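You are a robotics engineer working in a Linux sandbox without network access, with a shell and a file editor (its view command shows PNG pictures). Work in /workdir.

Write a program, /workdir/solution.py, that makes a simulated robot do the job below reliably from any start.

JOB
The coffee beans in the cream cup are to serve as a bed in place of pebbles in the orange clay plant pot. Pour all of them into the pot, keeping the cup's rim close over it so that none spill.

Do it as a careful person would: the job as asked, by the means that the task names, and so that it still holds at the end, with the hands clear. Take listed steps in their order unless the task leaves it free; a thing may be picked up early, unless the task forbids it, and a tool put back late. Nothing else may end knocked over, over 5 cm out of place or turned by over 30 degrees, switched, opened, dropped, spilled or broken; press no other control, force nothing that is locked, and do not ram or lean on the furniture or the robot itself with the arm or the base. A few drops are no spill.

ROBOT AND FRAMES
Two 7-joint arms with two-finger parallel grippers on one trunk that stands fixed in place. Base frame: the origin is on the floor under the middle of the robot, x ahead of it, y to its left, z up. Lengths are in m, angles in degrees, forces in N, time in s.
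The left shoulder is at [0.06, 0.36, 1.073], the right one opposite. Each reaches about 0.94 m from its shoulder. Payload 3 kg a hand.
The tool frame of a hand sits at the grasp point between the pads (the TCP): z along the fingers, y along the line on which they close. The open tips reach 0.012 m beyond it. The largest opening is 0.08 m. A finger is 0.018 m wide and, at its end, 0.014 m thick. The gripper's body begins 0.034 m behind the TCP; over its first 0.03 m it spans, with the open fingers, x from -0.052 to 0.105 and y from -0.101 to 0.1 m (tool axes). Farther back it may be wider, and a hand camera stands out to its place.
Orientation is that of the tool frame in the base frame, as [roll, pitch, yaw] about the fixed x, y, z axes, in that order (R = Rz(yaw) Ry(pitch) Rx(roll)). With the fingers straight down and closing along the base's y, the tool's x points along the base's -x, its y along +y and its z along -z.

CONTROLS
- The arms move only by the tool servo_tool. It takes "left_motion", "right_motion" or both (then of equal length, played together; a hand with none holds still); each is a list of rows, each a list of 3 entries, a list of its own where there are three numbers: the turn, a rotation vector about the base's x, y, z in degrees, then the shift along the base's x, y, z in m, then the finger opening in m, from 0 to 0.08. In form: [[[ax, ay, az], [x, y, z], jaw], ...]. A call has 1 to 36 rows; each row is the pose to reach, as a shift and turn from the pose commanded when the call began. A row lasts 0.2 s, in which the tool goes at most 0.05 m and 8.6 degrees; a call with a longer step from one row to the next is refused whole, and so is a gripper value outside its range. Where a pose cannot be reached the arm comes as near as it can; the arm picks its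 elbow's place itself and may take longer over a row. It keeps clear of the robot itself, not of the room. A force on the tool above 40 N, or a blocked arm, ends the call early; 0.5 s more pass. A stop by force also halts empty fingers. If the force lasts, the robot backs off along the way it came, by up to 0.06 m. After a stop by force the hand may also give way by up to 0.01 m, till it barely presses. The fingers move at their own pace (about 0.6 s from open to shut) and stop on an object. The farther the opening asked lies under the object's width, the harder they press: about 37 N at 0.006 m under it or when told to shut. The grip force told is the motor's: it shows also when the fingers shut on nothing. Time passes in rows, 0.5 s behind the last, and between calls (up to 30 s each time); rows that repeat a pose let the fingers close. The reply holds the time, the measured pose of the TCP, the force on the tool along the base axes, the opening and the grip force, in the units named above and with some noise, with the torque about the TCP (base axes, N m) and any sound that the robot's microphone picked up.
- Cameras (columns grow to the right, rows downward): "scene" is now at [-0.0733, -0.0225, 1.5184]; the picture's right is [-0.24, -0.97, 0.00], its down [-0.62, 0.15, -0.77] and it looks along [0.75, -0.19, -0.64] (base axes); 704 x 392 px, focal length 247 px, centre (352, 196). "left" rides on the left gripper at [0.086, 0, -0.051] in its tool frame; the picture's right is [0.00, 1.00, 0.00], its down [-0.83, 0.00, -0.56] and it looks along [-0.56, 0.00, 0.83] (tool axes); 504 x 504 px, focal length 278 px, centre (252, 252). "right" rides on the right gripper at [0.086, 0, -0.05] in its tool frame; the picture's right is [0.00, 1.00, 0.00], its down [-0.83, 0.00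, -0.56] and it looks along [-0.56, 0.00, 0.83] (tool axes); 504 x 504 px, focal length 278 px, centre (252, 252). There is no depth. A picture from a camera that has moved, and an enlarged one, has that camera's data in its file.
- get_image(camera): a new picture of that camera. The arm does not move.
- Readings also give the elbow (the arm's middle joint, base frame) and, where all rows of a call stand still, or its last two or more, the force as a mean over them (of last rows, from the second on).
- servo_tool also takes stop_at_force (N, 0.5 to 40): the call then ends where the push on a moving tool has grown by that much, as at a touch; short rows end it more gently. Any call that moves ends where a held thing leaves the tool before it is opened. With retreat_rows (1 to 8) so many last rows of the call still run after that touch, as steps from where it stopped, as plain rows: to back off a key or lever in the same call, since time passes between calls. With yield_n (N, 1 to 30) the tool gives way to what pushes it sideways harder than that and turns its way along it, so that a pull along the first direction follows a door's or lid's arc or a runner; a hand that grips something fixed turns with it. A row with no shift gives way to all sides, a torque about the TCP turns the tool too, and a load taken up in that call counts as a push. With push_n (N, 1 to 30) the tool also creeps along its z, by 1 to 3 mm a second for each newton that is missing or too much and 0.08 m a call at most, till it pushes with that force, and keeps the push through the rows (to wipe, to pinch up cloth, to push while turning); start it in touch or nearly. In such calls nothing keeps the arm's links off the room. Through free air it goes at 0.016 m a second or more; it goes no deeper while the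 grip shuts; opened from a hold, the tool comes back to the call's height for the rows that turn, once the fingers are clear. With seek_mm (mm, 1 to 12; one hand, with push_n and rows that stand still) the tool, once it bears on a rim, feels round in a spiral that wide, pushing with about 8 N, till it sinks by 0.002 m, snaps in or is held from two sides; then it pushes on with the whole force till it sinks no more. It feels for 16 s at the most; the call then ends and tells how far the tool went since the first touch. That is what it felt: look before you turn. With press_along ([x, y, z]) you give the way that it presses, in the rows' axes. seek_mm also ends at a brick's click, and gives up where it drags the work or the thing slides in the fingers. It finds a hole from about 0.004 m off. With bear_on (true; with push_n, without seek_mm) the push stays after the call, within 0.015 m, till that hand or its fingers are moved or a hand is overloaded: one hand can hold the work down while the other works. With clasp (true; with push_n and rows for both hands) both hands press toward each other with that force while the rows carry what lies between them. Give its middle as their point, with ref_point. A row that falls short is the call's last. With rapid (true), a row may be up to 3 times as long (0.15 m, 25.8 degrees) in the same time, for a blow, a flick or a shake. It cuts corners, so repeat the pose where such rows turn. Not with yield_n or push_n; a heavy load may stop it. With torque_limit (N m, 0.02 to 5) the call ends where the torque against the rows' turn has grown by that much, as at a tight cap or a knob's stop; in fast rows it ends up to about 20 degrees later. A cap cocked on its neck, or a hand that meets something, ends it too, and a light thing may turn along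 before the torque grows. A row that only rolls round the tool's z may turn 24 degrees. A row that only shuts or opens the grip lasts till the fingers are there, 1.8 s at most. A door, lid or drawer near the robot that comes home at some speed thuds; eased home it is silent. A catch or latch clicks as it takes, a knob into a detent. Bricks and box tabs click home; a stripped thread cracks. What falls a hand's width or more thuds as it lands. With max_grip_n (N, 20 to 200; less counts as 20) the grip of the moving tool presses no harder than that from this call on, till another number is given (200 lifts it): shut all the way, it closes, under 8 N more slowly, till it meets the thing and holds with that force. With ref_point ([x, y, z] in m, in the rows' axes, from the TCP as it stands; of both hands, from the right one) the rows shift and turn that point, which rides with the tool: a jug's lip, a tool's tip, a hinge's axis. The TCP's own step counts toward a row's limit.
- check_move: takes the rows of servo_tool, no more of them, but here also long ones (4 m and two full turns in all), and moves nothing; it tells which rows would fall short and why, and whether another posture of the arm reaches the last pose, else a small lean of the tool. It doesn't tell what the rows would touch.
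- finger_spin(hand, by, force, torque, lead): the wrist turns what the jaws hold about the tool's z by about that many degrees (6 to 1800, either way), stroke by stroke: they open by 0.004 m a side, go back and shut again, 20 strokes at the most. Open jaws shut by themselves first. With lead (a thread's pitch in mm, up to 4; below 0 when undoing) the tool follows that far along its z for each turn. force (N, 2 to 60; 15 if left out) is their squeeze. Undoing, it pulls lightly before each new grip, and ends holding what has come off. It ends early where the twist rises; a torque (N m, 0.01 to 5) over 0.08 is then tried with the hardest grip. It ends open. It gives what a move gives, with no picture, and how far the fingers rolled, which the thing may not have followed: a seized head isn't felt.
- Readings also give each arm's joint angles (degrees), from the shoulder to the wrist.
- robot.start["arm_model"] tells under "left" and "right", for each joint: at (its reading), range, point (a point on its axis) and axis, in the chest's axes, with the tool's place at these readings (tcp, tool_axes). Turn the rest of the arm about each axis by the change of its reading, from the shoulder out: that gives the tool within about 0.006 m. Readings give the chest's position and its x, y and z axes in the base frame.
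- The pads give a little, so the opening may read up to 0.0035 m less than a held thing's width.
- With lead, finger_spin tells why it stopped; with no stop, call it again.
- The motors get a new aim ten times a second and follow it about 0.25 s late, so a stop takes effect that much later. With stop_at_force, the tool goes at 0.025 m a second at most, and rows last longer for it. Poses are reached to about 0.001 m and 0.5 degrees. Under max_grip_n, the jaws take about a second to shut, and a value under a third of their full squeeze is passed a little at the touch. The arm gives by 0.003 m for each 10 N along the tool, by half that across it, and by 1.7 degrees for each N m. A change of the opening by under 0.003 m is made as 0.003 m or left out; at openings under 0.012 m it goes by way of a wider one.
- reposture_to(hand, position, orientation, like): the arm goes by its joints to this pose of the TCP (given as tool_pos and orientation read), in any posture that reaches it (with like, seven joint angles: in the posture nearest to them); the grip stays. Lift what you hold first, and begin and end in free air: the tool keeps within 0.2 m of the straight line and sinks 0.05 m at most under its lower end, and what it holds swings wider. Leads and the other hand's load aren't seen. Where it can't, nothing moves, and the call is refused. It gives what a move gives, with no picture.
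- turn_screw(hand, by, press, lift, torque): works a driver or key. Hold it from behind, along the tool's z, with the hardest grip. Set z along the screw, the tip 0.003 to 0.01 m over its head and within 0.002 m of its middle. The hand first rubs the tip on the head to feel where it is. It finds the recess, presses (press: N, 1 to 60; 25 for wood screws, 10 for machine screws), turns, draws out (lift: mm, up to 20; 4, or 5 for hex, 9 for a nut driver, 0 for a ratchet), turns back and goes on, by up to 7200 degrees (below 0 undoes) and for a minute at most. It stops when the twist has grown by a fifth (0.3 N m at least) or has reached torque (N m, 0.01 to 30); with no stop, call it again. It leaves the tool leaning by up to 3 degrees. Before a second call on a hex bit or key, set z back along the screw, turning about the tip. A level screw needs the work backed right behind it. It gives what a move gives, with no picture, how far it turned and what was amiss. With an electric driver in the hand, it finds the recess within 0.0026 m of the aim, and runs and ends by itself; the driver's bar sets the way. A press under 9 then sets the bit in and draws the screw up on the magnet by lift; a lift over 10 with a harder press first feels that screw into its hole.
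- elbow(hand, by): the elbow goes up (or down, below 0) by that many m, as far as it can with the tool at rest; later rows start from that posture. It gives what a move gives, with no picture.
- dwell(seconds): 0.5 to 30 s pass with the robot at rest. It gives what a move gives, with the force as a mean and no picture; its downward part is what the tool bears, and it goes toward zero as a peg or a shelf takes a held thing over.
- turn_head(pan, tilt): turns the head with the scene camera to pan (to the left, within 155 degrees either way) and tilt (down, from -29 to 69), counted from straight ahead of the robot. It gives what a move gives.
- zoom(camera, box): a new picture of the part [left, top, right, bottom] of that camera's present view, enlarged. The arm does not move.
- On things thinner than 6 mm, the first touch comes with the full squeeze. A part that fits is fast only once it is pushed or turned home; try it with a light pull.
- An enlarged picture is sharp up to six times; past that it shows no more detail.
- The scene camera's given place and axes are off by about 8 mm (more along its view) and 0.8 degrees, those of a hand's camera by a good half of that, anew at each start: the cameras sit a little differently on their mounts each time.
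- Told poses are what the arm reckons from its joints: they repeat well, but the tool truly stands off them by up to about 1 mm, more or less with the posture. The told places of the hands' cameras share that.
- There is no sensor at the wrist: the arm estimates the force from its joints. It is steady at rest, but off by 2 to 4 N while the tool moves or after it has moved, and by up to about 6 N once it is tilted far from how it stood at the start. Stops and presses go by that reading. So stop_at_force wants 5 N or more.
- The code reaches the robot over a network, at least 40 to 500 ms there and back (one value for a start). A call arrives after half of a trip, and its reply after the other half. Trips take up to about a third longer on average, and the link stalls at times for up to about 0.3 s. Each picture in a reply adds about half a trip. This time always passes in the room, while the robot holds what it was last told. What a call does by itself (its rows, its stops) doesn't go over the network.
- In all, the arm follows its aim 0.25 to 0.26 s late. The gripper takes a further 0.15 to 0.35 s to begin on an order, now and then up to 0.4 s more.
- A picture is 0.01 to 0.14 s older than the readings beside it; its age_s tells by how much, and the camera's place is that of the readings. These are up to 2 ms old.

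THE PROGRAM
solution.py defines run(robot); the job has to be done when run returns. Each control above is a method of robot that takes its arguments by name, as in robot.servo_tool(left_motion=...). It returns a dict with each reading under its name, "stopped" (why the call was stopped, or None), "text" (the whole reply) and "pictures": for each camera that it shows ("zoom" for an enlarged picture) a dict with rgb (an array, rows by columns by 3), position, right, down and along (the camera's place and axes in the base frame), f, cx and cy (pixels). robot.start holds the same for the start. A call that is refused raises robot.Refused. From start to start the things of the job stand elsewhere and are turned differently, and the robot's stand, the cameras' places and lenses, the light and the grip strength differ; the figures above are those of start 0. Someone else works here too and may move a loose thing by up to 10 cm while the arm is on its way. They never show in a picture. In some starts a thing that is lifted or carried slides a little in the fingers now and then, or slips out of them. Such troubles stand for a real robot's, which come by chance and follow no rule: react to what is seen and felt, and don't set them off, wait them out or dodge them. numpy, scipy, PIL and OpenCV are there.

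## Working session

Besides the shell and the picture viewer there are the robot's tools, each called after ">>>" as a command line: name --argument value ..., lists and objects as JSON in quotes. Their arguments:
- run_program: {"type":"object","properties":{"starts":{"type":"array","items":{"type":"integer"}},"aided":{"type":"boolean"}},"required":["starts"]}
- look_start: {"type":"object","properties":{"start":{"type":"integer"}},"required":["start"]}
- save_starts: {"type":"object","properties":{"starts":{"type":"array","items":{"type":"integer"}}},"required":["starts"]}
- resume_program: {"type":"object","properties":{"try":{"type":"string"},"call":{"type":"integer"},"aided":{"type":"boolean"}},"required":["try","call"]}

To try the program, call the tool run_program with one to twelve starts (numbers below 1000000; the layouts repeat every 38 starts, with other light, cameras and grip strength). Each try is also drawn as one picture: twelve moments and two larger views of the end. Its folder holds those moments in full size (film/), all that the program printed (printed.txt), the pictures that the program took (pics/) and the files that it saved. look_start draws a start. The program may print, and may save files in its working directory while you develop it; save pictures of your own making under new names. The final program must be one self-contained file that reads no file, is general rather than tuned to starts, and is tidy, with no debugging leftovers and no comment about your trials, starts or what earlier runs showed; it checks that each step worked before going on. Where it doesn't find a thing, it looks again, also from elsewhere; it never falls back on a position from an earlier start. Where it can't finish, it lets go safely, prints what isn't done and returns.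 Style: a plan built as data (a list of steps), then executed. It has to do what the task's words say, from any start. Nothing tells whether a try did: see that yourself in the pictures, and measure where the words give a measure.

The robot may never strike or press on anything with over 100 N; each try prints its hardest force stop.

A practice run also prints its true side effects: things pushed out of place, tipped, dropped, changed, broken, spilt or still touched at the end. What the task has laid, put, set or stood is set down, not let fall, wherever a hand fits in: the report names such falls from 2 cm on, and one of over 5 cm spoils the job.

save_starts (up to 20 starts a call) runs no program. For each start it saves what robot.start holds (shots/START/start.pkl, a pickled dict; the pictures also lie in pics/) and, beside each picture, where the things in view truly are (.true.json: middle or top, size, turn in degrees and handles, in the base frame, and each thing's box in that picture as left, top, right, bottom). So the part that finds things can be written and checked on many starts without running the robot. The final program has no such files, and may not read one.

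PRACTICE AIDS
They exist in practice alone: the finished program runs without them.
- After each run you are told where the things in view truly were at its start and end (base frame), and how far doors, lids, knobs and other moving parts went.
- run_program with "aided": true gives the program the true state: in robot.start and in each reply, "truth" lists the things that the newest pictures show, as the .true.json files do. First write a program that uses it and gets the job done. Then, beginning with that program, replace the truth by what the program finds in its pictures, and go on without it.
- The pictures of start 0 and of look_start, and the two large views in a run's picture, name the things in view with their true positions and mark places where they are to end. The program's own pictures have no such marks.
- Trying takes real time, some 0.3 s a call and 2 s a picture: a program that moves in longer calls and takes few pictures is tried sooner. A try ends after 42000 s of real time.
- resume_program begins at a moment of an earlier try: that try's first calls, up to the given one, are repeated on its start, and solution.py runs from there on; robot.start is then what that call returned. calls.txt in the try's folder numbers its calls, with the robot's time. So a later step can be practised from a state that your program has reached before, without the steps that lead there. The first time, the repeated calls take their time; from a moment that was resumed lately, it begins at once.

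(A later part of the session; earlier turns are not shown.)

>>> run_program --starts '[92,103,76,82,97,107]'

```text
start 92: the program ran to its end; ended at 400 s after 169 calls; force stops 0; side effects: something was spilt; picture: runs/010_start92/film.png
truly, at the start (base frame, m): coffee bean cup middle [0.757, -0.052, 1.0], turned 175.0 degrees; clay pot middle [0.844, 0.153, 1.004], turned -135.0 degrees; spacers drawer middle [0.7, 0.457, 1.312], slid to 0.0 (shut 0.0, open 0.11); green anchors drawer middle [0.7, 0.457, 1.254], slid to 0.0 (shut 0.0, open 0.11); o-rings drawer middle [0.76, 0.398, 1.312], slid to 0.0 (shut 0.0, open 0.11); grommets drawer middle [0.76, 0.398, 1.254], slid to -0.0 (shut 0.0, open 0.11); shims drawer middle [0.76, 0.398, 1.486], slid to 0.0 (shut 0.0, open 0.11); plugs drawer middle [0.7, 0.457, 1.196], slid to 0.0 (shut 0.0, open 0.11); wing nuts drawer middle [0.76, 0.398, 1.196], slid to 0.0 (shut 0.0, open 0.11); yellow wire nuts drawer middle [0.819, 0.338, 1.312], slid to 0.0 (shut 0.0, open 0.11); eyes drawer middle [0.819, 0.338, 1.428], slid to 0.0 (shut 0.0, open 0.11); cabinet green can middle [0.57, 0.404, 1.022], turned -64.0 degrees; grey wire nuts drawer middle [0.7, 0.457, 1.138], slid to -0.0 (shut 0.0, open 0.11); clips drawer middle [0.819, 0.338, 1.254], slid to 0.0 (shut 0.0, open 0.11); blue anchors drawer middle [0.819, 0.338, 1.486], slid to 0.0 (shut 0.0, open 0.11); toggles drawer middle [0.76, 0.398, 1.138], slid to 0.0 (shut 0.0, open 0.11)
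truly, at the end (base frame, m): coffee bean cup middle [0.766, -0.051, 1.0], turned -125.0 degrees; clay pot middle [0.844, 0.153, 1.004], turned -135.0 degrees; red wire nuts drawer middle [0.7, 0.457, 1.428], slid to 0.0 (shut 0.0, open 0.11); lock nuts drawer middle [0.7, 0.457, 1.486], slid to 0.0 (shut 0.0, open 0.11); lags drawer middle [0.7, 0.457, 1.37], slid to 0.0 (shut 0.0, open 0.11); first aid cabinet door middle [0.324, 0.748, 1.48], turned to 0.0 degrees (shut 0.0, open 105.0); spacers drawer middle [0.7, 0.457, 1.312], slid to 0.0 (shut 0.0, open 0.11); green anchors drawer middle [0.7, 0.457, 1.254], slid to 0.0 (shut 0.0, open 0.11); white anchors drawer middle [0.76, 0.398, 1.428], slid to 0.0 (shut 0.0, open 0.11); shims drawer middle [0.76, 0.398, 1.486], slid to 0.0 (shut 0.0, open 0.11); brads drawer middle [0.76, 0.398, 1.37], slid to 0.0 (shut 0.0, open 0.11); o-rings drawer middle [0.76, 0.398, 1.312], slid to 0.0 (shut 0.0, open 0.11); plugs drawer middle [0.7, 0.457, 1.196], slid to 0.0 (shut 0.0, open 0.11)
truly, parts that move: spacers drawer slides from 0 (shut) to 110 (open) mm: 0 at the start, 0 to 0 on the way, 0 at the end; green anchors drawer slides from 0 (shut) to 110 (open) mm: 0 at the start, 0 to 0 on the way, 0 at the end; o-rings drawer slides from 0 (shut) to 110 (open) mm: 0 at the start, 0 to 0 on the way, 0 at the end; grommets drawer slides from 0 (shut) to 110 (open) mm: -0 at the start, -0 to -0 on the way, -0 at the end; shims drawer slides from 0 (shut) to 110 (open) mm: 0 at the start, 0 to 0 on the way, 0 at the end; plugs drawer slides from 0 (shut) to 110 (open) mm: 0 at the start, 0 to 0 on the way, 0 at the end; wing nuts drawer slides from 0 (shut) to 110 (open) mm: 0 at the start, 0 to 0 on the way, 0 at the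 end; yellow wire nuts drawer slides from 0 (shut) to 110 (open) mm: 0 at the start, 0 to 0 on the way, 0 at the end
Could not bring its rim over the pot: stopped in row 12 (right hand): the held thing left the tool; the commanded pose is now the measured one.
Could not lift the cup: stopped in row 8 (left hand): the held thing left the tool; the commanded pose is now the measured one.
Could not bring its rim over the pot: the cup has slid in the fingers.
Done: the beans are in the pot and the cup stands empty.

start 103: the program ran to its end; ended at 181 s after 77 calls; force stops 0; side effects: none; picture: runs/010_start103/film.png
truly, at the start (base frame, m): coffee bean cup middle [0.622, 0.049, 1.0], turned -45.0 degrees; clay pot middle [0.863, 0.057, 1.004], turned 82.0 degrees; spacers drawer middle [0.665, 0.422, 1.312], slid to 0.0 (shut 0.0, open 0.11); green anchors drawer middle [0.665, 0.422, 1.254], slid to 0.0 (shut 0.0, open 0.11); o-rings drawer middle [0.724, 0.362, 1.312], slid to 0.0 (shut 0.0, open 0.11); grommets drawer middle [0.724, 0.362, 1.254], slid to -0.0 (shut 0.0, open 0.11); wire nut middle [0.633, 0.394, 1.139], turned -53.0 degrees; plugs drawer middle [0.665, 0.422, 1.196], slid to 0.0 (shut 0.0, open 0.11); white anchors drawer middle [0.724, 0.362, 1.428], slid to 0.0 (shut 0.0, open 0.11); wing nuts drawer middle [0.724, 0.362, 1.196], slid to 0.0 (shut 0.0, open 0.11); yellow wire nuts drawer middle [0.784, 0.303, 1.312], slid to 0.0 (shut 0.0, open 0.11); grey wire nuts drawer middle [0.665, 0.422, 1.138], slid to -0.0 (shut 0.0, open 0.11); cotters drawer middle [0.784, 0.303, 1.37], slid to 0.0 (shut 0.0, open 0.11); clips drawer middle [0.784, 0.303, 1.254], slid to 0.0 (shut 0.0, open 0.11); eyes drawer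 middle [0.784, 0.303, 1.428], slid to 0.0 (shut 0.0, open 0.11); toggles drawer middle [0.724, 0.362, 1.138], slid to 0.0 (shut 0.0, open 0.11)
truly, at the end (base frame, m): coffee bean cup middle [0.623, 0.048, 1.0], turned -49.0 degrees; clay pot middle [0.863, 0.057, 1.004], turned 82.0 degrees; red wire nuts drawer middle [0.665, 0.422, 1.428], slid to 0.0 (shut 0.0, open 0.11); lock nuts drawer middle [0.665, 0.422, 1.486], slid to 0.0 (shut 0.0, open 0.11); lags drawer middle [0.665, 0.422, 1.37], slid to 0.0 (shut 0.0, open 0.11); spacers drawer middle [0.665, 0.422, 1.312], slid to 0.0 (shut 0.0, open 0.11); first aid cabinet door middle [0.289, 0.712, 1.48], turned to 0.0 degrees (shut 0.0, open 105.0); green anchors drawer middle [0.665, 0.422, 1.254], slid to 0.0 (shut 0.0, open 0.11); white anchors drawer middle [0.724, 0.362, 1.428], slid to 0.0 (shut 0.0, open 0.11); shims drawer middle [0.724, 0.362, 1.486], slid to 0.0 (shut 0.0, open 0.11); brads drawer middle [0.724, 0.362, 1.37], slid to 0.0 (shut 0.0, open 0.11); o-rings drawer middle [0.724, 0.362, 1.312], slid to 0.0 (shut 0.0, open 0.11); plugs drawer middle [0.665, 0.422, 1.196], slid to 0.0 (shut 0.0, open 0.11); grommets drawer middle [0.724, 0.362, 1.254], slid to -0.0 (shut 0.0, open 0.11); grey wire nuts drawer middle [0.665, 0.422, 1.138], slid to -0.0 (shut 0.0, open 0.11); eyes drawer middle [0.784, 0.303, 1.428], slid to 0.0 (shut 0.0, open 0.11)
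truly, parts that move: spacers drawer slides from 0 (shut) to 110 (open) mm: 0 at the start, 0 to 0 on the way, 0 at the end; green anchors drawer slides from 0 (shut) to 110 (open) mm: 0 at the start, 0 to 0 on the way, 0 at the end; o-rings drawer slides from 0 (shut) to 110 (open) mm: 0 at the start, 0 to 0 on the way, 0 at the end; grommets drawer slides from 0 (shut) to 110 (open) mm: -0 at the start, -0 to -0 on the way, -0 at the end; plugs drawer slides from 0 (shut) to 110 (open) mm: 0 at the start, 0 to 0 on the way, 0 at the end; white anchors drawer slides from 0 (shut) to 110 (open) mm: 0 at the start, 0 to 0 on the way, 0 at the end; wing nuts drawer slides from 0 (shut) to 110 (open) mm: 0 at the start, 0 to 0 on the way, 0 at the end; yellow wire nuts drawer slides from 0 (shut) to 110 (open) mm: 0 at the start, 0 to 0 on the way, 0 at the end
Could not lift the cup: stopped in row 7 (right hand): the held thing left the tool; the commanded pose is now the measured one.
Done: the beans are in the pot and the cup stands empty.

start 76: the program ran to its end; ended at 106 s after 52 calls; force stops 0; side effects: none; picture: runs/010_start76/film.png
truly, at the start (base frame, m): coffee bean cup middle [0.791, -0.08, 1.0], turned 97.0 degrees; clay pot middle [0.592, 0.012, 1.004], turned -135.0 degrees; lags drawer middle [0.665, 0.422, 1.37], slid to 0.0 (shut 0.0, open 0.11); o-rings drawer middle [0.724, 0.363, 1.312], slid to 0.0 (shut 0.0, open 0.11); spacers drawer middle [0.665, 0.422, 1.312], slid to 0.0 (shut 0.0, open 0.11); white anchors drawer middle [0.724, 0.363, 1.428], slid to 0.0 (shut 0.0, open 0.11); red wire nuts drawer middle [0.665, 0.422, 1.428], slid to 0.0 (shut 0.0, open 0.11); grommets drawer middle [0.724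, 0.363, 1.254], slid to -0.0 (shut 0.0, open 0.11); green anchors drawer middle [0.665, 0.422, 1.254], slid to 0.0 (shut 0.0, open 0.11); lock nuts drawer middle [0.665, 0.422, 1.486], slid to 0.0 (shut 0.0, open 0.11); yellow wire nuts drawer middle [0.784, 0.303, 1.312], slid to 0.0 (shut 0.0, open 0.11); clips drawer middle [0.784, 0.303, 1.254], slid to 0.0 (shut 0.0, open 0.11); cabinet green can middle [0.521, 0.292, 1.022], turned -64.0 degrees; wing nuts drawer middle [0.724, 0.363, 1.196], slid to 0.0 (shut 0.0, open 0.11); plugs drawer middle [0.665, 0.422, 1.196], slid to 0.0 (shut 0.0, open 0.11); bumpers drawer middle [0.784, 0.303, 1.196], slid to -0.0 (shut 0.0, open 0.11)
truly, at the end (base frame, m): coffee bean cup middle [0.792, -0.081, 1.0], turned 97.0 degrees; clay pot middle [0.592, 0.012, 1.004], turned -135.0 degrees; red wire nuts drawer middle [0.665, 0.422, 1.428], slid to 0.0 (shut 0.0, open 0.11); lock nuts drawer middle [0.665, 0.422, 1.486], slid to 0.0 (shut 0.0, open 0.11); lags drawer middle [0.665, 0.422, 1.37], slid to 0.0 (shut 0.0, open 0.11); spacers drawer middle [0.665, 0.422, 1.312], slid to 0.0 (shut 0.0, open 0.11); first aid cabinet door middle [0.289, 0.712, 1.48], turned to 0.0 degrees (shut 0.0, open 105.0); green anchors drawer middle [0.665, 0.422, 1.254], slid to 0.0 (shut 0.0, open 0.11); white anchors drawer middle [0.724, 0.363, 1.428], slid to 0.0 (shut 0.0, open 0.11); shims drawer middle [0.724, 0.363, 1.486], slid to 0.0 (shut 0.0, open 0.11); brads drawer middle [0.724, 0.363, 1.37], slid to 0.0 (shut 0.0, open 0.11); o-rings drawer middle [0.724, 0.363, 1.312], slid to 0.0 (shut 0.0, open 0.11); plugs drawer middle [0.665, 0.422, 1.196], slid to 0.0 (shut 0.0, open 0.11); grommets drawer middle [0.724, 0.363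, 1.254], slid to -0.0 (shut 0.0, open 0.11); grey wire nuts drawer middle [0.665, 0.422, 1.138], slid to -0.0 (shut 0.0, open 0.11); eyes drawer middle [0.784, 0.303, 1.428], slid to 0.0 (shut 0.0, open 0.11)
truly, parts that move: lags drawer slides from 0 (shut) to 110 (open) mm: 0 at the start, 0 to 0 on the way, 0 at the end; o-rings drawer slides from 0 (shut) to 110 (open) mm: 0 at the start, 0 to 0 on the way, 0 at the end; spacers drawer slides from 0 (shut) to 110 (open) mm: 0 at the start, 0 to 0 on the way, 0 at the end; white anchors drawer slides from 0 (shut) to 110 (open) mm: 0 at the start, 0 to 0 on the way, 0 at the end; red wire nuts drawer slides from 0 (shut) to 110 (open) mm: 0 at the start, 0 to 0 on the way, 0 at the end; grommets drawer slides from 0 (shut) to 110 (open) mm: -0 at the start, -0 to -0 on the way, -0 at the end; green anchors drawer slides from 0 (shut) to 110 (open) mm: 0 at the start, 0 to 0 on the way, 0 at the end; lock nuts drawer slides from 0 (shut) to 110 (open) mm: 0 at the start, 0 to 0 on the way, 0 at the end
Done: the beans are in the pot and the cup stands empty.

start 82: the program ran to its end; ended at 129 s after 52 calls; force stops 0; side effects: none; picture: runs/010_start82/film.png
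truly, at the start (base frame, m): coffee bean cup middle [0.909, -0.006, 1.0], turned -149.0 degrees; clay pot middle [0.689, -0.08, 1.004], turned 5.0 degrees; red wire nuts drawer middle [0.665, 0.422, 1.428], slid to 0.0 (shut 0.0, open 0.11); lags drawer middle [0.665, 0.422, 1.37], slid to 0.0 (shut 0.0, open 0.11); brads drawer middle [0.724, 0.362, 1.37], slid to 0.0 (shut 0.0, open 0.11); lock nuts drawer middle [0.665, 0.422, 1.486], slid to 0.0 (shut 0.0, open 0.11); spacers drawer middle [0.665, 0.422, 1.312], slid to 0.0 (shut 0.0, open 0.11); o-rings drawer middle [0.724, 0.362, 1.312], slid to 0.0 (shut 0.0, open 0.11); green anchors drawer middle [0.665, 0.422, 1.254], slid to 0.0 (shut 0.0, open 0.11); cotters drawer middle [0.784, 0.303, 1.37], slid to 0.0 (shut 0.0, open 0.11); grommets drawer middle [0.724, 0.362, 1.254], slid to -0.0 (shut 0.0, open 0.11); yellow wire nuts drawer middle [0.784, 0.303, 1.312], slid to 0.0 (shut 0.0, open 0.11); wood plug middle [0.648, 0.413, 1.189], turned -43.0 degrees; plugs drawer middle [0.665, 0.422, 1.196], slid to 0.0 (shut 0.0, open 0.11); clips drawer middle [0.784, 0.303, 1.254], slid to 0.0 (shut 0.0, open 0.11); wing nuts drawer middle [0.724, 0.362, 1.196], slid to 0.0 (shut 0.0, open 0.11)
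truly, at the end (base frame, m): coffee bean cup middle [0.909, -0.007, 1.0], turned -153.0 degrees; clay pot middle [0.689, -0.08, 1.004], turned 5.0 degrees; red wire nuts drawer middle [0.665, 0.422, 1.428], slid to 0.0 (shut 0.0, open 0.11); lock nuts drawer middle [0.665, 0.422, 1.486], slid to 0.0 (shut 0.0, open 0.11); lags drawer middle [0.665, 0.422, 1.37], slid to 0.0 (shut 0.0, open 0.11); spacers drawer middle [0.665, 0.422, 1.312], slid to 0.0 (shut 0.0, open 0.11); first aid cabinet door middle [0.289, 0.712, 1.48], turned to 0.0 degrees (shut 0.0, open 105.0); green anchors drawer middle [0.665, 0.422, 1.254], slid to 0.0 (shut 0.0, open 0.11); white anchors drawer middle [0.724, 0.362, 1.428], slid to 0.0 (shut 0.0, open 0.11); shims drawer middle [0.724, 0.362, 1.486], slid to 0.0 (shut 0.0, open 0.11); brads drawer middle [0.724, 0.362, 1.37], slid to 0.0 (shut 0.0, open 0.11); o-rings drawer middle [0.724, 0.362, 1.312], slid to 0.0 (shut 0.0, open 0.11); plugs drawer middle [0.665, 0.422, 1.196], slid to 0.0 (shut 0.0, open 0.11); grommets drawer middle [0.724, 0.362, 1.254], slid to -0.0 (shut 0.0, open 0.11); grey wire nuts drawer middle [0.665, 0.422, 1.138], slid to -0.0 (shut 0.0, open 0.11); eyes drawer middle [0.784, 0.303, 1.428], slid to 0.0 (shut 0.0, open 0.11)
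truly, parts that move: red wire nuts drawer slides from 0 (shut) to 110 (open) mm: 0 at the start, 0 to 0 on the way, 0 at the end; lags drawer slides from 0 (shut) to 110 (open) mm: 0 at the start, 0 to 0 on the way, 0 at the end; brads drawer slides from 0 (shut) to 110 (open) mm: 0 at the start, 0 to 0 on the way, 0 at the end; lock nuts drawer slides from 0 (shut) to 110 (open) mm: 0 at the start, 0 to 0 on the way, 0 at the end; spacers drawer slides from 0 (shut) to 110 (open) mm: 0 at the start, 0 to 0 on the way, 0 at the end; o-rings drawer slides from 0 (shut) to 110 (open) mm: 0 at the start, 0 to 0 on the way, 0 at the end; green anchors drawer slides from 0 (shut) to 110 (open) mm: 0 at the start, 0 to 0 on the way, 0 at the end; cotters drawer slides from 0 (shut) to 110 (open) mm: 0 at the start, 0 to 0 on the way, 0 at the end
Done: the beans are in the pot and the cup stands empty.

start 97: the program ran to its end; ended at 98 s after 52 calls; force stops 0; side effects: none; picture: runs/010_start97/film.png
truly, at the start (base frame, m): coffee bean cup middle [0.877, 0.051, 1.0], turned -130.0 degrees; clay pot middle [0.578, 0.008, 1.004], turned 140.0 degrees; lags drawer middle [0.665, 0.422, 1.37], slid to 0.0 (shut 0.0, open 0.11); spacers drawer middle [0.665, 0.422, 1.312], slid to 0.0 (shut 0.0, open 0.11); brads drawer middle [0.724, 0.362, 1.37], slid to 0.0 (shut 0.0, open 0.11); red wire nuts drawer middle [0.665, 0.422, 1.428], slid to 0.0 (shut 0.0, open 0.11); o-rings drawer middle [0.724, 0.362, 1.312], slid to 0.0 (shut 0.0, open 0.11); wall anchor middle [0.662, 0.417, 1.247], turned -46.0 degrees; green anchors drawer middle [0.665, 0.422, 1.254], slid to 0.0 (shut 0.0, open 0.11); grommets drawer middle [0.724, 0.362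, 1.254], slid to -0.0 (shut 0.0, open 0.11); lock nuts drawer middle [0.665, 0.422, 1.486], slid to 0.0 (shut 0.0, open 0.11); wood plug middle [0.648, 0.413, 1.189], turned -43.0 degrees; grommet middle [0.733, 0.368, 1.245], turned -49.0 degrees; yellow wire nuts drawer middle [0.784, 0.303, 1.312], slid to 0.0 (shut 0.0, open 0.11); plugs drawer middle [0.665, 0.422, 1.196], slid to 0.0 (shut 0.0, open 0.11); wing nuts drawer middle [0.724, 0.362, 1.196], slid to 0.0 (shut 0.0, open 0.11)
truly, at the end (base frame, m): coffee bean cup middle [0.877, 0.051, 1.0], turned -130.0 degrees; clay pot middle [0.578, 0.008, 1.004], turned 140.0 degrees; red wire nuts drawer middle [0.665, 0.422, 1.428], slid to 0.0 (shut 0.0, open 0.11); lock nuts drawer middle [0.665, 0.422, 1.486], slid to 0.0 (shut 0.0, open 0.11); lags drawer middle [0.665, 0.422, 1.37], slid to 0.0 (shut 0.0, open 0.11); spacers drawer middle [0.665, 0.422, 1.312], slid to 0.0 (shut 0.0, open 0.11); first aid cabinet door middle [0.289, 0.712, 1.48], turned to 0.0 degrees (shut 0.0, open 105.0); green anchors drawer middle [0.665, 0.422, 1.254], slid to 0.0 (shut 0.0, open 0.11); white anchors drawer middle [0.724, 0.362, 1.428], slid to 0.0 (shut 0.0, open 0.11); shims drawer middle [0.724, 0.362, 1.486], slid to 0.0 (shut 0.0, open 0.11); brads drawer middle [0.724, 0.362, 1.37], slid to 0.0 (shut 0.0, open 0.11); o-rings drawer middle [0.724, 0.362, 1.312], slid to 0.0 (shut 0.0, open 0.11); plugs drawer middle [0.665, 0.422, 1.196], slid to 0.0 (shut 0.0, open 0.11); grommets drawer middle [0.724, 0.362, 1.254], slid to -0.0 (shut 0.0, open 0.11); grey wire nuts drawer middle [0.665, 0.422, 1.138], slid to -0.0 (shut 0.0, open 0.11); eyes drawer middle [0.784, 0.303, 1.428], slid to 0.0 (shut 0.0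, open 0.11)
truly, parts that move: lags drawer slides from 0 (shut) to 110 (open) mm: 0 at the start, 0 to 0 on the way, 0 at the end; spacers drawer slides from 0 (shut) to 110 (open) mm: 0 at the start, 0 to 0 on the way, 0 at the end; brads drawer slides from 0 (shut) to 110 (open) mm: 0 at the start, 0 to 0 on the way, 0 at the end; red wire nuts drawer slides from 0 (shut) to 110 (open) mm: 0 at the start, 0 to 0 on the way, 0 at the end; o-rings drawer slides from 0 (shut) to 110 (open) mm: 0 at the start, 0 to 0 on the way, 0 at the end; green anchors drawer slides from 0 (shut) to 110 (open) mm: 0 at the start, 0 to 0 on the way, 0 at the end; grommets drawer slides from 0 (shut) to 110 (open) mm: -0 at the start, -0 to -0 on the way, -0 at the end; lock nuts drawer slides from 0 (shut) to 110 (open) mm: 0 at the start, 0 to 0 on the way, 0 at the end
Done: the beans are in the pot and the cup stands empty.

start 107: the program ran to its end; ended at 92 s after 50 calls; force stops 0; side effects: none; picture: runs/010_start107/film.png
truly, at the start (base frame, m): coffee bean cup middle [0.578, -0.152, 1.0], turned -126.0 degrees; clay pot middle [0.523, 0.188, 1.004], turned 170.0 degrees; springs drawer middle [0.718, -0.142, 1.37], slid to 0.0 (shut 0.0, open 0.11); copper pipe cap middle [0.713, -0.14, 1.314], turned -84.0 degrees; pipe caps drawer middle [0.718, -0.142, 1.312], slid to 0.0 (shut 0.0, open 0.11); washers drawer middle [0.718, -0.142, 1.428], slid to 0.0 (shut 0.0, open 0.11); studs drawer middle [0.718, -0.142, 1.254], slid to 0.0 (shut 0.0, open 0.11); hooks drawer middle [0.718, -0.142, 1.486], slid to 0.0 (shut 0.0, open 0.11); copper pipe cap middle [0.75, -0.146, 1.314], turned -89.0 degrees; threaded stud middle [0.728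, -0.149, 1.246], turned -90.0 degrees; odds drawer middle [0.718, -0.058, 1.37], slid to 0.0 (shut 0.0, open 0.11); fuses drawer middle [0.718, -0.058, 1.312], slid to -0.0 (shut 0.0, open 0.11); small nuts drawer middle [0.718, -0.058, 1.428], slid to 0.0 (shut 0.0, open 0.11); staples drawer middle [0.718, -0.142, 1.196], slid to 0.0 (shut 0.0, open 0.11); seals drawer middle [0.718, -0.058, 1.254], slid to 0.0 (shut 0.0, open 0.11); ties drawer middle [0.718, -0.058, 1.486], slid to 0.0 (shut 0.0, open 0.11)
truly, at the end (base frame, m): coffee bean cup middle [0.576, -0.152, 1.0], turned -125.0 degrees; clay pot middle [0.523, 0.188, 1.004], turned 170.0 degrees; red wire nuts drawer middle [0.719, 0.278, 1.428], slid to 0.0 (shut 0.0, open 0.11); lock nuts drawer middle [0.719, 0.278, 1.486], slid to 0.0 (shut 0.0, open 0.11); lags drawer middle [0.719, 0.278, 1.37], slid to 0.0 (shut 0.0, open 0.11); spacers drawer middle [0.719, 0.278, 1.312], slid to 0.0 (shut 0.0, open 0.11); white anchors drawer middle [0.719, 0.194, 1.428], slid to 0.0 (shut 0.0, open 0.11); shims drawer middle [0.719, 0.194, 1.486], slid to 0.0 (shut 0.0, open 0.11); brads drawer middle [0.719, 0.194, 1.37], slid to 0.0 (shut 0.0, open 0.11); green anchors drawer middle [0.719, 0.278, 1.254], slid to 0.0 (shut 0.0, open 0.11); o-rings drawer middle [0.719, 0.194, 1.312], slid to 0.0 (shut 0.0, open 0.11); washers drawer middle [0.718, -0.142, 1.428], slid to 0.0 (shut 0.0, open 0.11); hooks drawer middle [0.718, -0.142, 1.486], slid to 0.0 (shut 0.0, open 0.11); springs drawer middle [0.718, -0.142, 1.37], slid to 0.0 (shut 0.0, open 0.11)
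truly, parts that move: springs drawer slides from 0 (shut) to 110 (open) mm: 0 at the start, 0 to 0 on the way, 0 at the end; pipe caps drawer slides from 0 (shut) to 110 (open) mm: 0 at the start, 0 to 0 on the way, 0 at the end; washers drawer slides from 0 (shut) to 110 (open) mm: 0 at the start, 0 to 0 on the way, 0 at the end; studs drawer slides from 0 (shut) to 110 (open) mm: 0 at the start, 0 to 0 on the way, 0 at the end; hooks drawer slides from 0 (shut) to 110 (open) mm: 0 at the start, 0 to 0 on the way, 0 at the end; odds drawer slides from 0 (shut) to 110 (open) mm: 0 at the start, 0 to 0 on the way, 0 at the end; fuses drawer slides from 0 (shut) to 110 (open) mm: -0 at the start, -0 to -0 on the way, -0 at the end; small nuts drawer slides from 0 (shut) to 110 (open) mm: 0 at the start, 0 to 0 on the way, 0 at the end
Done: the beans are in the pot and the cup stands empty.
```

```bash
cd /workdir; for s in 010_start92 010_start103; do echo == $s; sed 's/array//g; s/   */ /g; s/[][()]//g; s/, /,/g; s/ ,/,/g' runs/$s/notes.txt | awk '/^choose/{p=1} /^find the cup|^pour out/{p=0} p' | grep -v "search\|^[a-z]" | cut -c1-110; done; grep -n "" runs/010_start92/calls.txt | sed -n 26,42p
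```

```text
== 010_start92
 plan_grip 'right',-52.103,25.586,69.571,47.49,29.902,-0.204,-0.002,0.019,0.077,0.0,0.014,0.004,5.41,0.15
 plan_grip 'left',61.509,15.616,61.975,8.615,12.858,13.955,-0.002,0.019,0.0,0.048,0.009,0.003,5.13,0.08
 plan_grip 'right',-74.764,21.762,71.363,53.56,34.67,9.475,-0.001,0.019,0.0,0.024,0.015,0.034,5.38,0.16
 plan_grip 'left',58.218,14.639,62.338,20.443,-3.82,23.58,0.004,0.019,0.042,0.052,0.009,0.023,5.53,0.06
 mv 41.4 r -0.7 -0.2 0.5 0.2,-1.0,-1.0 0.08 0.0 
 sight 'cream cup', 0.7577,-0.0536,1.0398,0.88
 mv 43.3 r  0.8 -0.3 -0.  0.3,-0.1,-1.2 0.08 0.1 
 sight 'cream cup', 0.7567,-0.0536,1.0392,0.78
 mv 46.9 r 0. 0.5 0.2 -1.8,-0.7,-1.5 0.08 0.1 
 sight 'cream cup', 0.7566,-0.0536,1.0392,0.79
 mv 49.3 r -1. -0.5 -0.5 -1.5,2.1,-1.0 0.08 0.1 
 fit_held 17.6,0.4,0.7,3,0.99
 mv 52.6 r  0.5 -0.9 0.4 0.1,-0.6,-3.3 0.0735 37.0 
 fit_held 17.5,0.3,0.1,3,0.97
 mv 55.2 r  0. -0. -0.5 -1.0,-0.8,-3.9 0.0735 37.4 
 fit_held 17.1,0.3,0.5,3,0.95
 plan_pour -51.158,32.805,72.017,54.621,34.755,7.373,0.002,0.019,0.0,0.001,0.016,0.021,5.12,0.17
 mv 67.7 r -18.7 -35.5 3.4 -0.5,1.3,-0.1 0.0634 0.1 stopped in row 12 right hand: the held thing left the tool
 mv 71.3 r -0. 0.4 -0.4 0.2,0.2,-2.3 0.0 28.8 
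 mv 75.1 r -0.3 -0.5 0.5 0.0,0.0,-2.3 0.0798 0.0 
 plan_grip 'right',-3.736,24.703,68.728,-4.402,19.423,13.785,0.002,0.019,0.01,0.019,0.016,0.047,4.74,0.28
 plan_grip 'left',38.829,17.377,59.781,5.414,27.734,22.4,0.0,0.019,0.003,0.002,0.01,0.034,4.29,0.22
 plan_grip 'right',-28.712,26.803,68.936,13.504,35.06,2.48,-0.003,0.018,0.012,0.026,0.016,0.008,4.59,0.29
 plan_grip 'left',38.47,18.733,59.948,0.469,30.602,23.004,0.004,0.018,0.038,0.013,0.01,0.031,4.56,0.18
 mv 115.4 l -1.1 -0.6 -0.2 -0.1,0.7,-2.2 0.08 0.0 
 sight 'cream cup',0.8053,0.0421,1.0407,1.0
 mv 118.6 l 0.5 0.3 0.6 0.3,-1.2,-1.3 0.08 0.1 
 sight 'cream cup',0.8046,0.0419,1.0407,0.83
 mv 122.4 l -0.3 0.2 -0.5 0.3,0.0,-1.4 0.08 0.3 
 sight 'cream cup',0.8043,0.0424,1.0407,0.82
 mv 124.7 l  0.1 -0.7 0.4 0.0,-0.2,-2.6 0.08 0.1 
 fit_held 17.1,-0.6,1.6,3,0.88
 mv 128.1 l  0.1 0.3 -0.9 -0.4,1.0,-4.5 0.0731 37.6 
 fit_held 16.9,0.4,2.5,2,0.78
 mv 130.4 l  -0.1 -0.8 -30.  0.5,0.9,-1.2 0.0109 0.1 stopped in row 8 left hand: the held thing left the tool;
 mv 137.8 l  0.6 0.1 -1.  1.0,0.3,-2.1 0.0798 0.2 
 plan_grip 'right',-11.63,26.501,71.165,10.242,18.612,2.686,0.001,0.019,0.014,0.002,0.014,0.017,5.17,0.17
 plan_grip 'left',40.476,16.007,61.272,20.602,1.69,33.369,0.001,0.019,0.032,0.005,0.008,0.006,5.24,0.05
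 plan_grip 'right',-39.923,25.195,72.187,7.666,48.208,2.168,-0.003,0.019,0.051,0.022,0.015,0.0,5.32,0.18
 plan_grip 'left',59.534,15.232,62.193,0.506,14.779,19.21,0.003,0.019,0.009,0.003,0.009,0.002,5.11,0.07
 mv 179.7 l -0.1 0.1 0.4 0.0,0.8,-1.8 0.0798 0.0 
 sight 'cream cup',0.7802,0.0048,1.0413,1.0
 mv 181.7 l  0.8 0.1 -0.1 -0.1,0.5,-1.8 0.0798 0.0 
 sight 'cream cup',0.7797,0.0051,1.0412,0.95
 mv 185.2 l  0. -0.3 -0.  0.3,-0.1,-2.2 0.0798 0.0 
 sight 'cream cup',0.7794,0.005,1.0411,0.86
 mv 187.6 l -0.3 0.9 0.1 0.5,0.7,-2.2 0.0798 0.1 
 fit_held 17.6,-0.3,2.4,2,0.98
 mv 190.7 l  0.5 -0.6 -0.4 0.4,0.6,-4.3 0.0731 37.3 
 fit_held 17.6,-0.4,2.7,2,0.96
 mv 193.3 l 0. 0.3 0.6 0.8,0.9,-4.8 0.0725 34.8 
 fit_held 21.5,-0.4,3.9,3,0.95
 plan_pour 75.0,32.012,61.443,6.665,2.862,24.798,0.002,0.019,0.004,0.0,0.008,0.002,4.34,0.14
 mv 205.5 l  0. -0.2 -0.5 -0.6,0.6,-4.6 0.0725 35.3 
 fit_held 21.6,-0.4,4.,3,0.86
 mv 208.4 l -0.1 0.1 0.2 -0.1,0.9,-5.1 0.0718 33.1 
 fit_held 28.5,-0.6,2.4,0,0.96
 mv 214.6 l  0.1 -0.2 0.  -0.4,1.6,-4.7 0.0716 30.9 
 fit_held 29.5,-0.8,2.8,4,0.72
 plan_spot -0.0217 -0.0593 -0. 
 mv 217.4 l  0. 0.6 -0.2 -0.1,-0.4,-4.0 0.0716 32.2 
 fit_held 30.1,-0.6,2.5,3,0.8
 mv 219.2 l -0.1 0. 0.6 0.6,-0.2,-3.2 0.0716 31.4 
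 mv 223.4 l  0.1 -0. 0.8 1.0,0.9,-2.6 0.08 0.0 
 sight 'cream cup', 0.7549,-0.0548,1.0413,0.92
 mv 227.5 l -0.1 0.6 -0.4 0.9,0.6,-2.8 0.08 0.1 
 plan_grip 'right',-22.902,25.182,67.328,10.038,40.488,7.139,-0.0,0.012,0.016,0.018,0.008,0.003,8.92,-0.09
 plan_grip 'left',36.136,21.695,61.99,2.011,45.537,13.422,-0.001,0.019,0.003,0.031,0.009,0.009,5.03,0.08
 plan_grip 'right',18.976,14.87,61.916,10.799,-1.982,16.778,0.004,0.019,0.057,0.053,0.009,0.034,5.6,0.06
 plan_grip 'left',67.71,22.313,62.388,-50.989,72.489,6.151,-0.004,0.018,0.014,0.031,0.009,0.017,5.28,0.07
 mv 267.5 l -0.1 -0. 0.1 0.5,-0.2,-2.2 0.08 0.1 
 sight 'cream cup', 0.7556,-0.0551,1.0411,1.0
 mv 269.5 l -0.3 0.2 0.1 0.3,-0.4,-1.1 0.08 0.1 
 sight 'cream cup', 0.7552,-0.0552,1.0409,0.95
 mv 273.1 l  0.6 0.9 -0.3 0.0,-0.3,-1.3 0.08 0.0 
 sight 'cream cup', 0.7549,-0.0549,1.0409,0.84
 mv 275.4 l  0.4 -0.2 0.2 -0.4,0.1,-1.6 0.08 0.0 
 fit_held 16.6,-0.5,2.4,0,0.9
 mv 278.6 l  0.2 0.1 -0.3 0.4,-0.1,-3.6 0.0731 37.0 
 fit_held 16.5,-0.4,0.5,3,0.86
 mv 281.2 l -0.2 0.2 0.1 1.0,-0.4,-3.5 0.0731 37.5 
 fit_held 15.8,0.3,1.9,0,0.82
 plan_pour 69.401,32.742,62.389,1.367,59.672,-3.21,0.001,0.019,0.0,0.011,0.01,0.006,4.83,0.08
 mv 292.1 l -0.5 -0.2 -0.5 -0.4,0.3,-3.0 0.0731 37.1 
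 fit_held 17.9,-0.6,1.3,3,0.79
 mv 296.9 l  0.1 -0.9 0.7 -1.2,-0.4,-2.4 0.0731 36.8 
 fit_held 14.3,1.1,4.,0,0.76
 sight 'clay pot',0.8447,0.1548,1.0459,0.88
== 010_start103
 plan_grip 'right',-41.532,23.379,63.681,-21.5,72.804,13.076,0.006,0.018,0.005,0.038,0.013,0.012,4.58,0.22
 plan_grip 'left',39.855,19.569,59.881,-12.06,54.103,18.531,0.002,0.018,0.063,0.037,0.01,0.023,4.68,0.19
 plan_grip 'right',-67.896,24.979,65.809,23.673,56.93,6.503,-0.002,0.019,0.001,0.031,0.015,0.016,4.28,0.31
 plan_grip 'left',62.392,17.229,59.51,-34.66,41.696,31.664,-0.001,0.019,0.003,0.028,0.011,0.042,4.5,0.21
 mv 41.6 r  0.4 -0.7 1.2 3.3,-0.3,-2.7 0.08 0.2 
 sight 'cream cup',0.6222,0.048,1.0413,0.91
 mv 43.8 r -0.8 0.2 -0.5 2.7,0.8,-2.4 0.08 0.0 
 sight 'cream cup',0.6224,0.0484,1.0406,0.83
 mv 48.1 r -0.2 0.2 -0.  1.5,0.3,-2.8 0.08 0.0 
 sight 'cream cup',0.6223,0.0486,1.0404,0.82
 mv 50.6 r  0.2 -0.2 0.1 2.9,1.2,-3.1 0.08 0.1 
 fit_held 15.8,0.4,0.1,1,0.8
 mv 54.3 r -0.4 -0.3 -0.5 2.6,0.6,-4.5 0.0743 29.5 
 fit_held 15.7,0.5,0.,1,0.8
 mv 56.4 r  0.6 -0.1 -35.8 4.4,1.1,-3.6 0.0199 0.1 stopped in row 7 right hand: the held thing left the tool; 
 mv 62.7 r -0.1 -0.1 0.4 3.2,1.5,-4.3 0.0798 0.0 
 plan_grip 'right',-17.876,25.907,66.886,-33.709,63.12,5.574,-0.0,0.018,0.0,0.0,0.015,0.012,4.25,0.28
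 plan_grip 'left',51.086,18.5,59.534,1.781,22.712,24.469,0.0,0.019,0.0,0.008,0.01,0.0,4.22,0.21
 plan_grip 'right',-23.795,26.267,67.868,-39.489,75.328,4.482,0.003,0.019,0.014,0.026,0.016,0.001,4.43,0.3
 plan_grip 'left',40.286,17.426,59.996,11.5,19.352,28.334,0.006,0.019,0.05,0.022,0.01,0.034,4.73,0.21
 mv 102.3 l -0.2 0.2 -0.1 1.7,-1.0,-0.7 0.08 0.1 
 sight 'cream cup',0.6236,0.0574,1.0408,1.0
 mv 105.7 l 0.2 0.2 0.4 -0.5,-1.4,2.0 0.08 0.0 
 sight 'cream cup',0.6214,0.0575,1.0415,0.91
 mv 109.8 l  0.6 0.3 -0.9 0.5,-1.7,-0.3 0.08 0.1 
 sight 'cream cup',0.6209,0.0575,1.0413,0.85
 mv 112.4 l -0.6 -0.4 0.3 0.7,-2.8,-0.1 0.08 0.0 
 fit_held 17.7,-0.4,2.4,3,0.91
 mv 115.8 l  0.2 -0.4 0.4 2.1,-0.8,-1.0 0.0741 29.3 
 fit_held 17.4,-1.,2.6,3,0.91
 mv 118.5 l -0.1 0.1 -0.3 3.2,-2.1,-3.3 0.0741 29.3 
 fit_held 17.3,-0.4,2.2,3,0.9
 plan_pour 20.638,29.87,60.542,0.97,19.756,25.79,0.001,0.019,0.0,0.007,0.011,0.0,4.02,0.22
 mv 132.1 l  0.2 0.7 -0.6 -0.8,-0.9,-1.2 0.0741 28.8 
 fit_held 17.1,-0.4,4.2,1,0.8
 mv 135.0 l -0.3 -0.7 0.7 1.3,-1.7,-1.6 0.0741 28.7 
 fit_held 18.,-0.7,3.,0,0.89
 sight 'clay pot',0.8635,0.0567,1.0456,0.77
26:26 55.2 s servo_tool
27:27 55.3 s get_image
28:28 67.7 s servo_tool
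29:29 69.3 s dwell
30:30 71.3 s servo_tool
31:31 73.5 s servo_tool
32:32 75.1 s servo_tool
33:33 76.9 s reposture_to
34:34 79.5 s reposture_to
35:35 80.6 s turn_head
36:36 80.6 s zoom
37:37 80.8 s get_image
38:38 80.9 s get_image
39:39 112.9 s reposture_to
40:40 114.6 s reposture_to
41:41 115.4 s servo_tool
42:42 115.5 s get_image
```

```bash
cd /workdir && ls && wc -l src/*.py && cat src/a_head.py src/b_arm.py
```

```text
aid_main.py
brief.sh
cat.py
crop.py
dbg.py
fitik.py
geo.py
held.pkl
held_set.py
kin.py
lib.py
mont.py
offs.pkl
ovl.py
pics
runs
s1.txt
s2.txt
shots
showlog.py
solution.py
src
src_008
start0
stats.py
strip.py
study.py
summ.py
t_bean.py
t_brink.py
t_col.py
t_fit.py
t_held.py
t_many.py
t_off.py
t_opt.py
t_ov2.py
t_ovl.py
t_pad.py
t_peek.py
t_plan.py
t_see.py
t_srch.py
t_tight.py
t_top.py
v
  102 src/a_head.py
   98 src/b_arm.py
  345 src/c_plan.py
  359 src/d_see.py
  403 src/e_run.py
 1307 total
"""Pour the coffee beans from the cream cup into the orange clay pot."""
from collections import Counter
from dataclasses import dataclass, replace
from typing import Callable

import cv2
import numpy as np
from scipy import ndimage
from scipy.optimize import least_squares
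from scipy.spatial.transform import Rotation

# Sizes of the things (m).
CUP_R, CUP_H = 0.0375, 0.080
POT_R, POT_H = 0.0495, 0.088
TOP_LENGTH, TOP_DEPTH, TOP_HEIGHT = 0.68, 0.46, 0.96      # of the tool chest
# What stands round the chest, as boxes from the middle of its top (along the wall, toward it, up).
FIXTURES = (
    ([-9.0, 0.235, -9.0], [9.0, 9.0, 9.0]),        # back wall
    ([-9.0, -9.0, -9.0], [-0.89, 9.0, 9.0]),       # side wall with its door
    ([-0.26, 0.098, 0.140], [0.28, 9.0, 9.0]),     # drawer cabinet
    ([-0.23, 0.080, 0.168], [0.25, 9.0, 9.0]),     # its handles
    ([-9.0, 0.070, 0.250], [-0.47, 9.0, 9.0]),     # first aid cabinet
)

HANDS = ("left", "right")
OPEN = 0.08
UP = np.array([0.0, 0.0, 1.0])


class Trouble(Exception):
    """A step did not work."""


# ---------------------------------------------------------------- geometry

def spin(axis, angle):
    """Rotation matrices about a coordinate axis (0, 1, 2) for an array of angles in degrees."""
    angle = np.radians(np.asarray(angle, float))
    i, j = (axis + 1) % 3, (axis + 2) % 3
    turn = np.zeros(angle.shape + (3, 3))
    turn[..., axis, axis] = 1
    turn[..., i, i] = turn[..., j, j] = np.cos(angle)
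    turn[..., j, i] = np.sin(angle)
    turn[..., i, j] = -np.sin(angle)
    return turn


def apply(turn, vector):
    return (turn @ np.asarray(vector)[..., None])[..., 0]


def inverse(turn):
    return np.swapaxes(turn, -1, -2)


def unit(vector):
    return vector / np.linalg.norm(vector, axis=-1, keepdims=True)


def bearing(vector):
    return np.degrees(np.arctan2(vector[..., 1], vector[..., 0]))


def circle(radius, count, height=0.0):
    angle = np.arange(count) * 2 * np.pi / count
    return np.stack([radius * np.cos(angle), radius * np.sin(angle), np.full(count, height)], -1)


def side_grip(heading, slant):
    """Tool axes that point along a heading, slanted down, jaws level and camera on top."""
    level = np.array([[0.0, 0.0, 1.0], [0.0, -1.0, 0.0], [1.0, 0.0, 0.0]])
    return spin(2, heading) @ spin(1, slant) @ level


def turn_vector(start, end):
    """The rotation vector in degrees that turns one set of axes into another."""
    return Rotation.from_matrix(end @ inverse(start)).as_rotvec(degrees=True)


def between(start, end, share):
    """A pose (place, axes) part of the way from one pose to another."""
    turn = Rotation.from_rotvec(share * turn_vector(start[1], end[1]), degrees=True).as_matrix()
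    return start[0] + share * (end[0] - start[0]), turn @ start[1]


def apart(first, second):
    """How far two poses lie apart: in m and in degrees."""
    return np.linalg.norm(second[0] - first[0]), np.linalg.norm(turn_vector(first[1], second[1]))


def box_distance(points, low, high):
    gap = np.maximum(np.asarray(low) - points, points - np.asarray(high))
    return np.linalg.norm(np.maximum(gap, 0), axis=-1) + np.minimum(gap.max(-1), 0)


def cylinder_distance(points, rim, radius):
    """Distance from an upright solid cylinder whose top has its middle at rim."""
    out = np.linalg.norm(points[..., :2] - rim[:2], axis=-1) - radius
    over = points[..., 2] - rim[2]
    return np.hypot(np.maximum(out, 0), np.maximum(over, 0)) + np.minimum(np.maximum(out, over), 0)


# ---------------------------------------------------------------- the arm

def hand_balls():
    """Balls (x, y, z, radius) in the tool frame that cover the open hand and its camera."""
    balls = [(0, y, -0.053, 0.020) for y in np.linspace(-0.085, 0.085, 11)]
    balls += [(0, y, -0.078, 0.030) for y in np.linspace(-0.076, 0.076, 7)]
    for side in (-1, 1):
        balls += [(0, side * 0.046, 0.003, 0.011), (0, side * 0.050, -0.012, 0.011),
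                  (0, side * 0.056, -0.027, 0.012), (0, side * 0.065, -0.125, 0.028),
                  (-0.040, side * 0.010, -0.066, 0.016), (-0.040, side * 0.010, -0.088, 0.016)]
    balls += [(0.091, 0, -0.059, 0.020), (0.066, 0, -0.075, 0.011), (0.045, 0, -0.088, 0.011),
              (0, 0, -0.135, 0.046), (0, 0, -0.175, 0.046), (0, 0, -0.210, 0.048), (0, 0, -0.245, 0.048)]
    return np.array(balls)


HAND_BALLS = hand_balls()


class Arm:
    """Kinematics of one arm for whole batches of joint angles (radians)."""

    def __init__(self, start, hand):
        model = start["arm_model"][hand]
        chest, axes = np.array(start["chest position"]), np.array(start["chest axes"])
        self.hand = hand
        self.home = np.radians(model["at"])
        self.low, self.high = np.radians(model["range"]).T
        self.points = np.array(model["point"]) @ axes + chest
        self.axes = unit(np.array(model["axis"]) @ axes)
        self.tcp = np.array(model["tcp"]) @ axes + chest
        self.tool = Rotation.from_matrix((np.array(model["tool_axes"]) @ axes).T).as_matrix()
        self.shoulder = self.points[0]
        self.side = np.sign(self.shoulder[1])
        self.cross = np.array([np.cross(np.eye(3), axis) for axis in self.axes])
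        self.balls = self.link_balls()

    def link_balls(self):
        """For the links from the upper arm to the wrist: joint number -> balls at the home posture."""
        shoulder, upper, elbow, wrist = self.points[[1, 2, 3, 4]]
        along = -self.side * self.axes[4]
        bulge = -self.side * self.axes[5]
        hinge = self.axes[3]
        return {
            2: np.array([[*(shoulder + k * (upper - shoulder)), 0.065] for k in (0.45, 0.75)]
                        + [[*(elbow + k * hinge), 0.06] for k in (-0.06, 0.06)]),
            3: np.array([[*(wrist - k * along), 0.06] for k in (0.33, 0.27)]),
            4: np.array([[*(wrist - back * along + out * bulge), radius] for back, out, radius in (
                (0.22, 0.0, 0.057), (0.18, 0.05, 0.045), (0.13, 0.08, 0.034), (0.07, 0.09, 0.036),
                (0.0, 0.082, 0.052), (0.0, 0.035, 0.055), (0.0, -0.005, 0.052))]),
            5: np.array([[*((wrist + self.tcp - 0.21 * self.tool[:, 2]) / 2), 0.05]]),
        }

    def forward(self, q):
        """Tool place, tool axes, Jacobian and link balls."""
        turn, shift = np.broadcast_to(np.eye(3), (len(q), 3, 3)), np.zeros((len(q), 3))
        points, axes, balls = [], [], []
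        for i, cross in enumerate(self.cross):
            angle = (q[:, i] - self.home[i])[:, None, None]
            points.append(turn @ self.points[i] + shift)
            axes.append(turn @ self.axes[i])
            turn = turn @ (np.eye(3) + np.sin(angle) * cross + (1 - np.cos(angle)) * (cross @ cross))
            shift = points[-1] - turn @ self.points[i]
            if i in self.balls:
                balls.append(self.balls[i][:, :3] @ inverse(turn) + shift[:, None])
        place = turn @ self.tcp + shift
        points, axes = np.stack(points, 1), np.stack(axes, 1)
        jacobian = inverse(np.concatenate([np.cross(axes, place[:, None] - points), axes], 2))
        return place, turn @ self.tool, jacobian, np.concatenate(balls, 1)

    @property
    def radii(self):
        return np.concatenate([balls[:, 3] for balls in self.balls.values()])

    def all_balls(self, q):
        """Middles and radii of the balls that cover the arm with its hand."""
        place, turn, _, links = self.forward(q)
        hand = HAND_BALLS[:, :3] @ inverse(turn) + place[:, None]
        return np.concatenate([links, hand], 1), np.r_[self.radii, HAND_BALLS[:, 3]]

    def follow(self, q, place, turn, rounds):
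        """Reach a pose by the least joint motion, as the robot does; also gives the miss (m) and link balls."""
        for left in range(rounds, -1, -1):
            now, axes, jacobian, balls = self.forward(q)
            twist = 0.5 * np.cross(axes, turn, axis=-2).sum(-1)
            if left == 0:
                off = np.linalg.norm(axes - turn, axis=(-2, -1))
                return q, np.linalg.norm(place - now, axis=-1) + 0.1 * off, balls
            error = np.concatenate([place - now, twist], -1)
            square = jacobian @ inverse(jacobian) + 1e-4 * np.eye(6)
            step = (inverse(jacobian) @ np.linalg.solve(square, error[..., None]))[..., 0]
            step *= np.minimum(1, 0.6 / (np.abs(step).max(-1, keepdims=True) + 1e-9))
            q = np.clip(q + step, self.low, self.high)

    def spare(self, q):
        """Degrees left to the nearest joint limit."""
        return np.degrees(np.minimum(q - self.low, self.high - q).min(-1))
```

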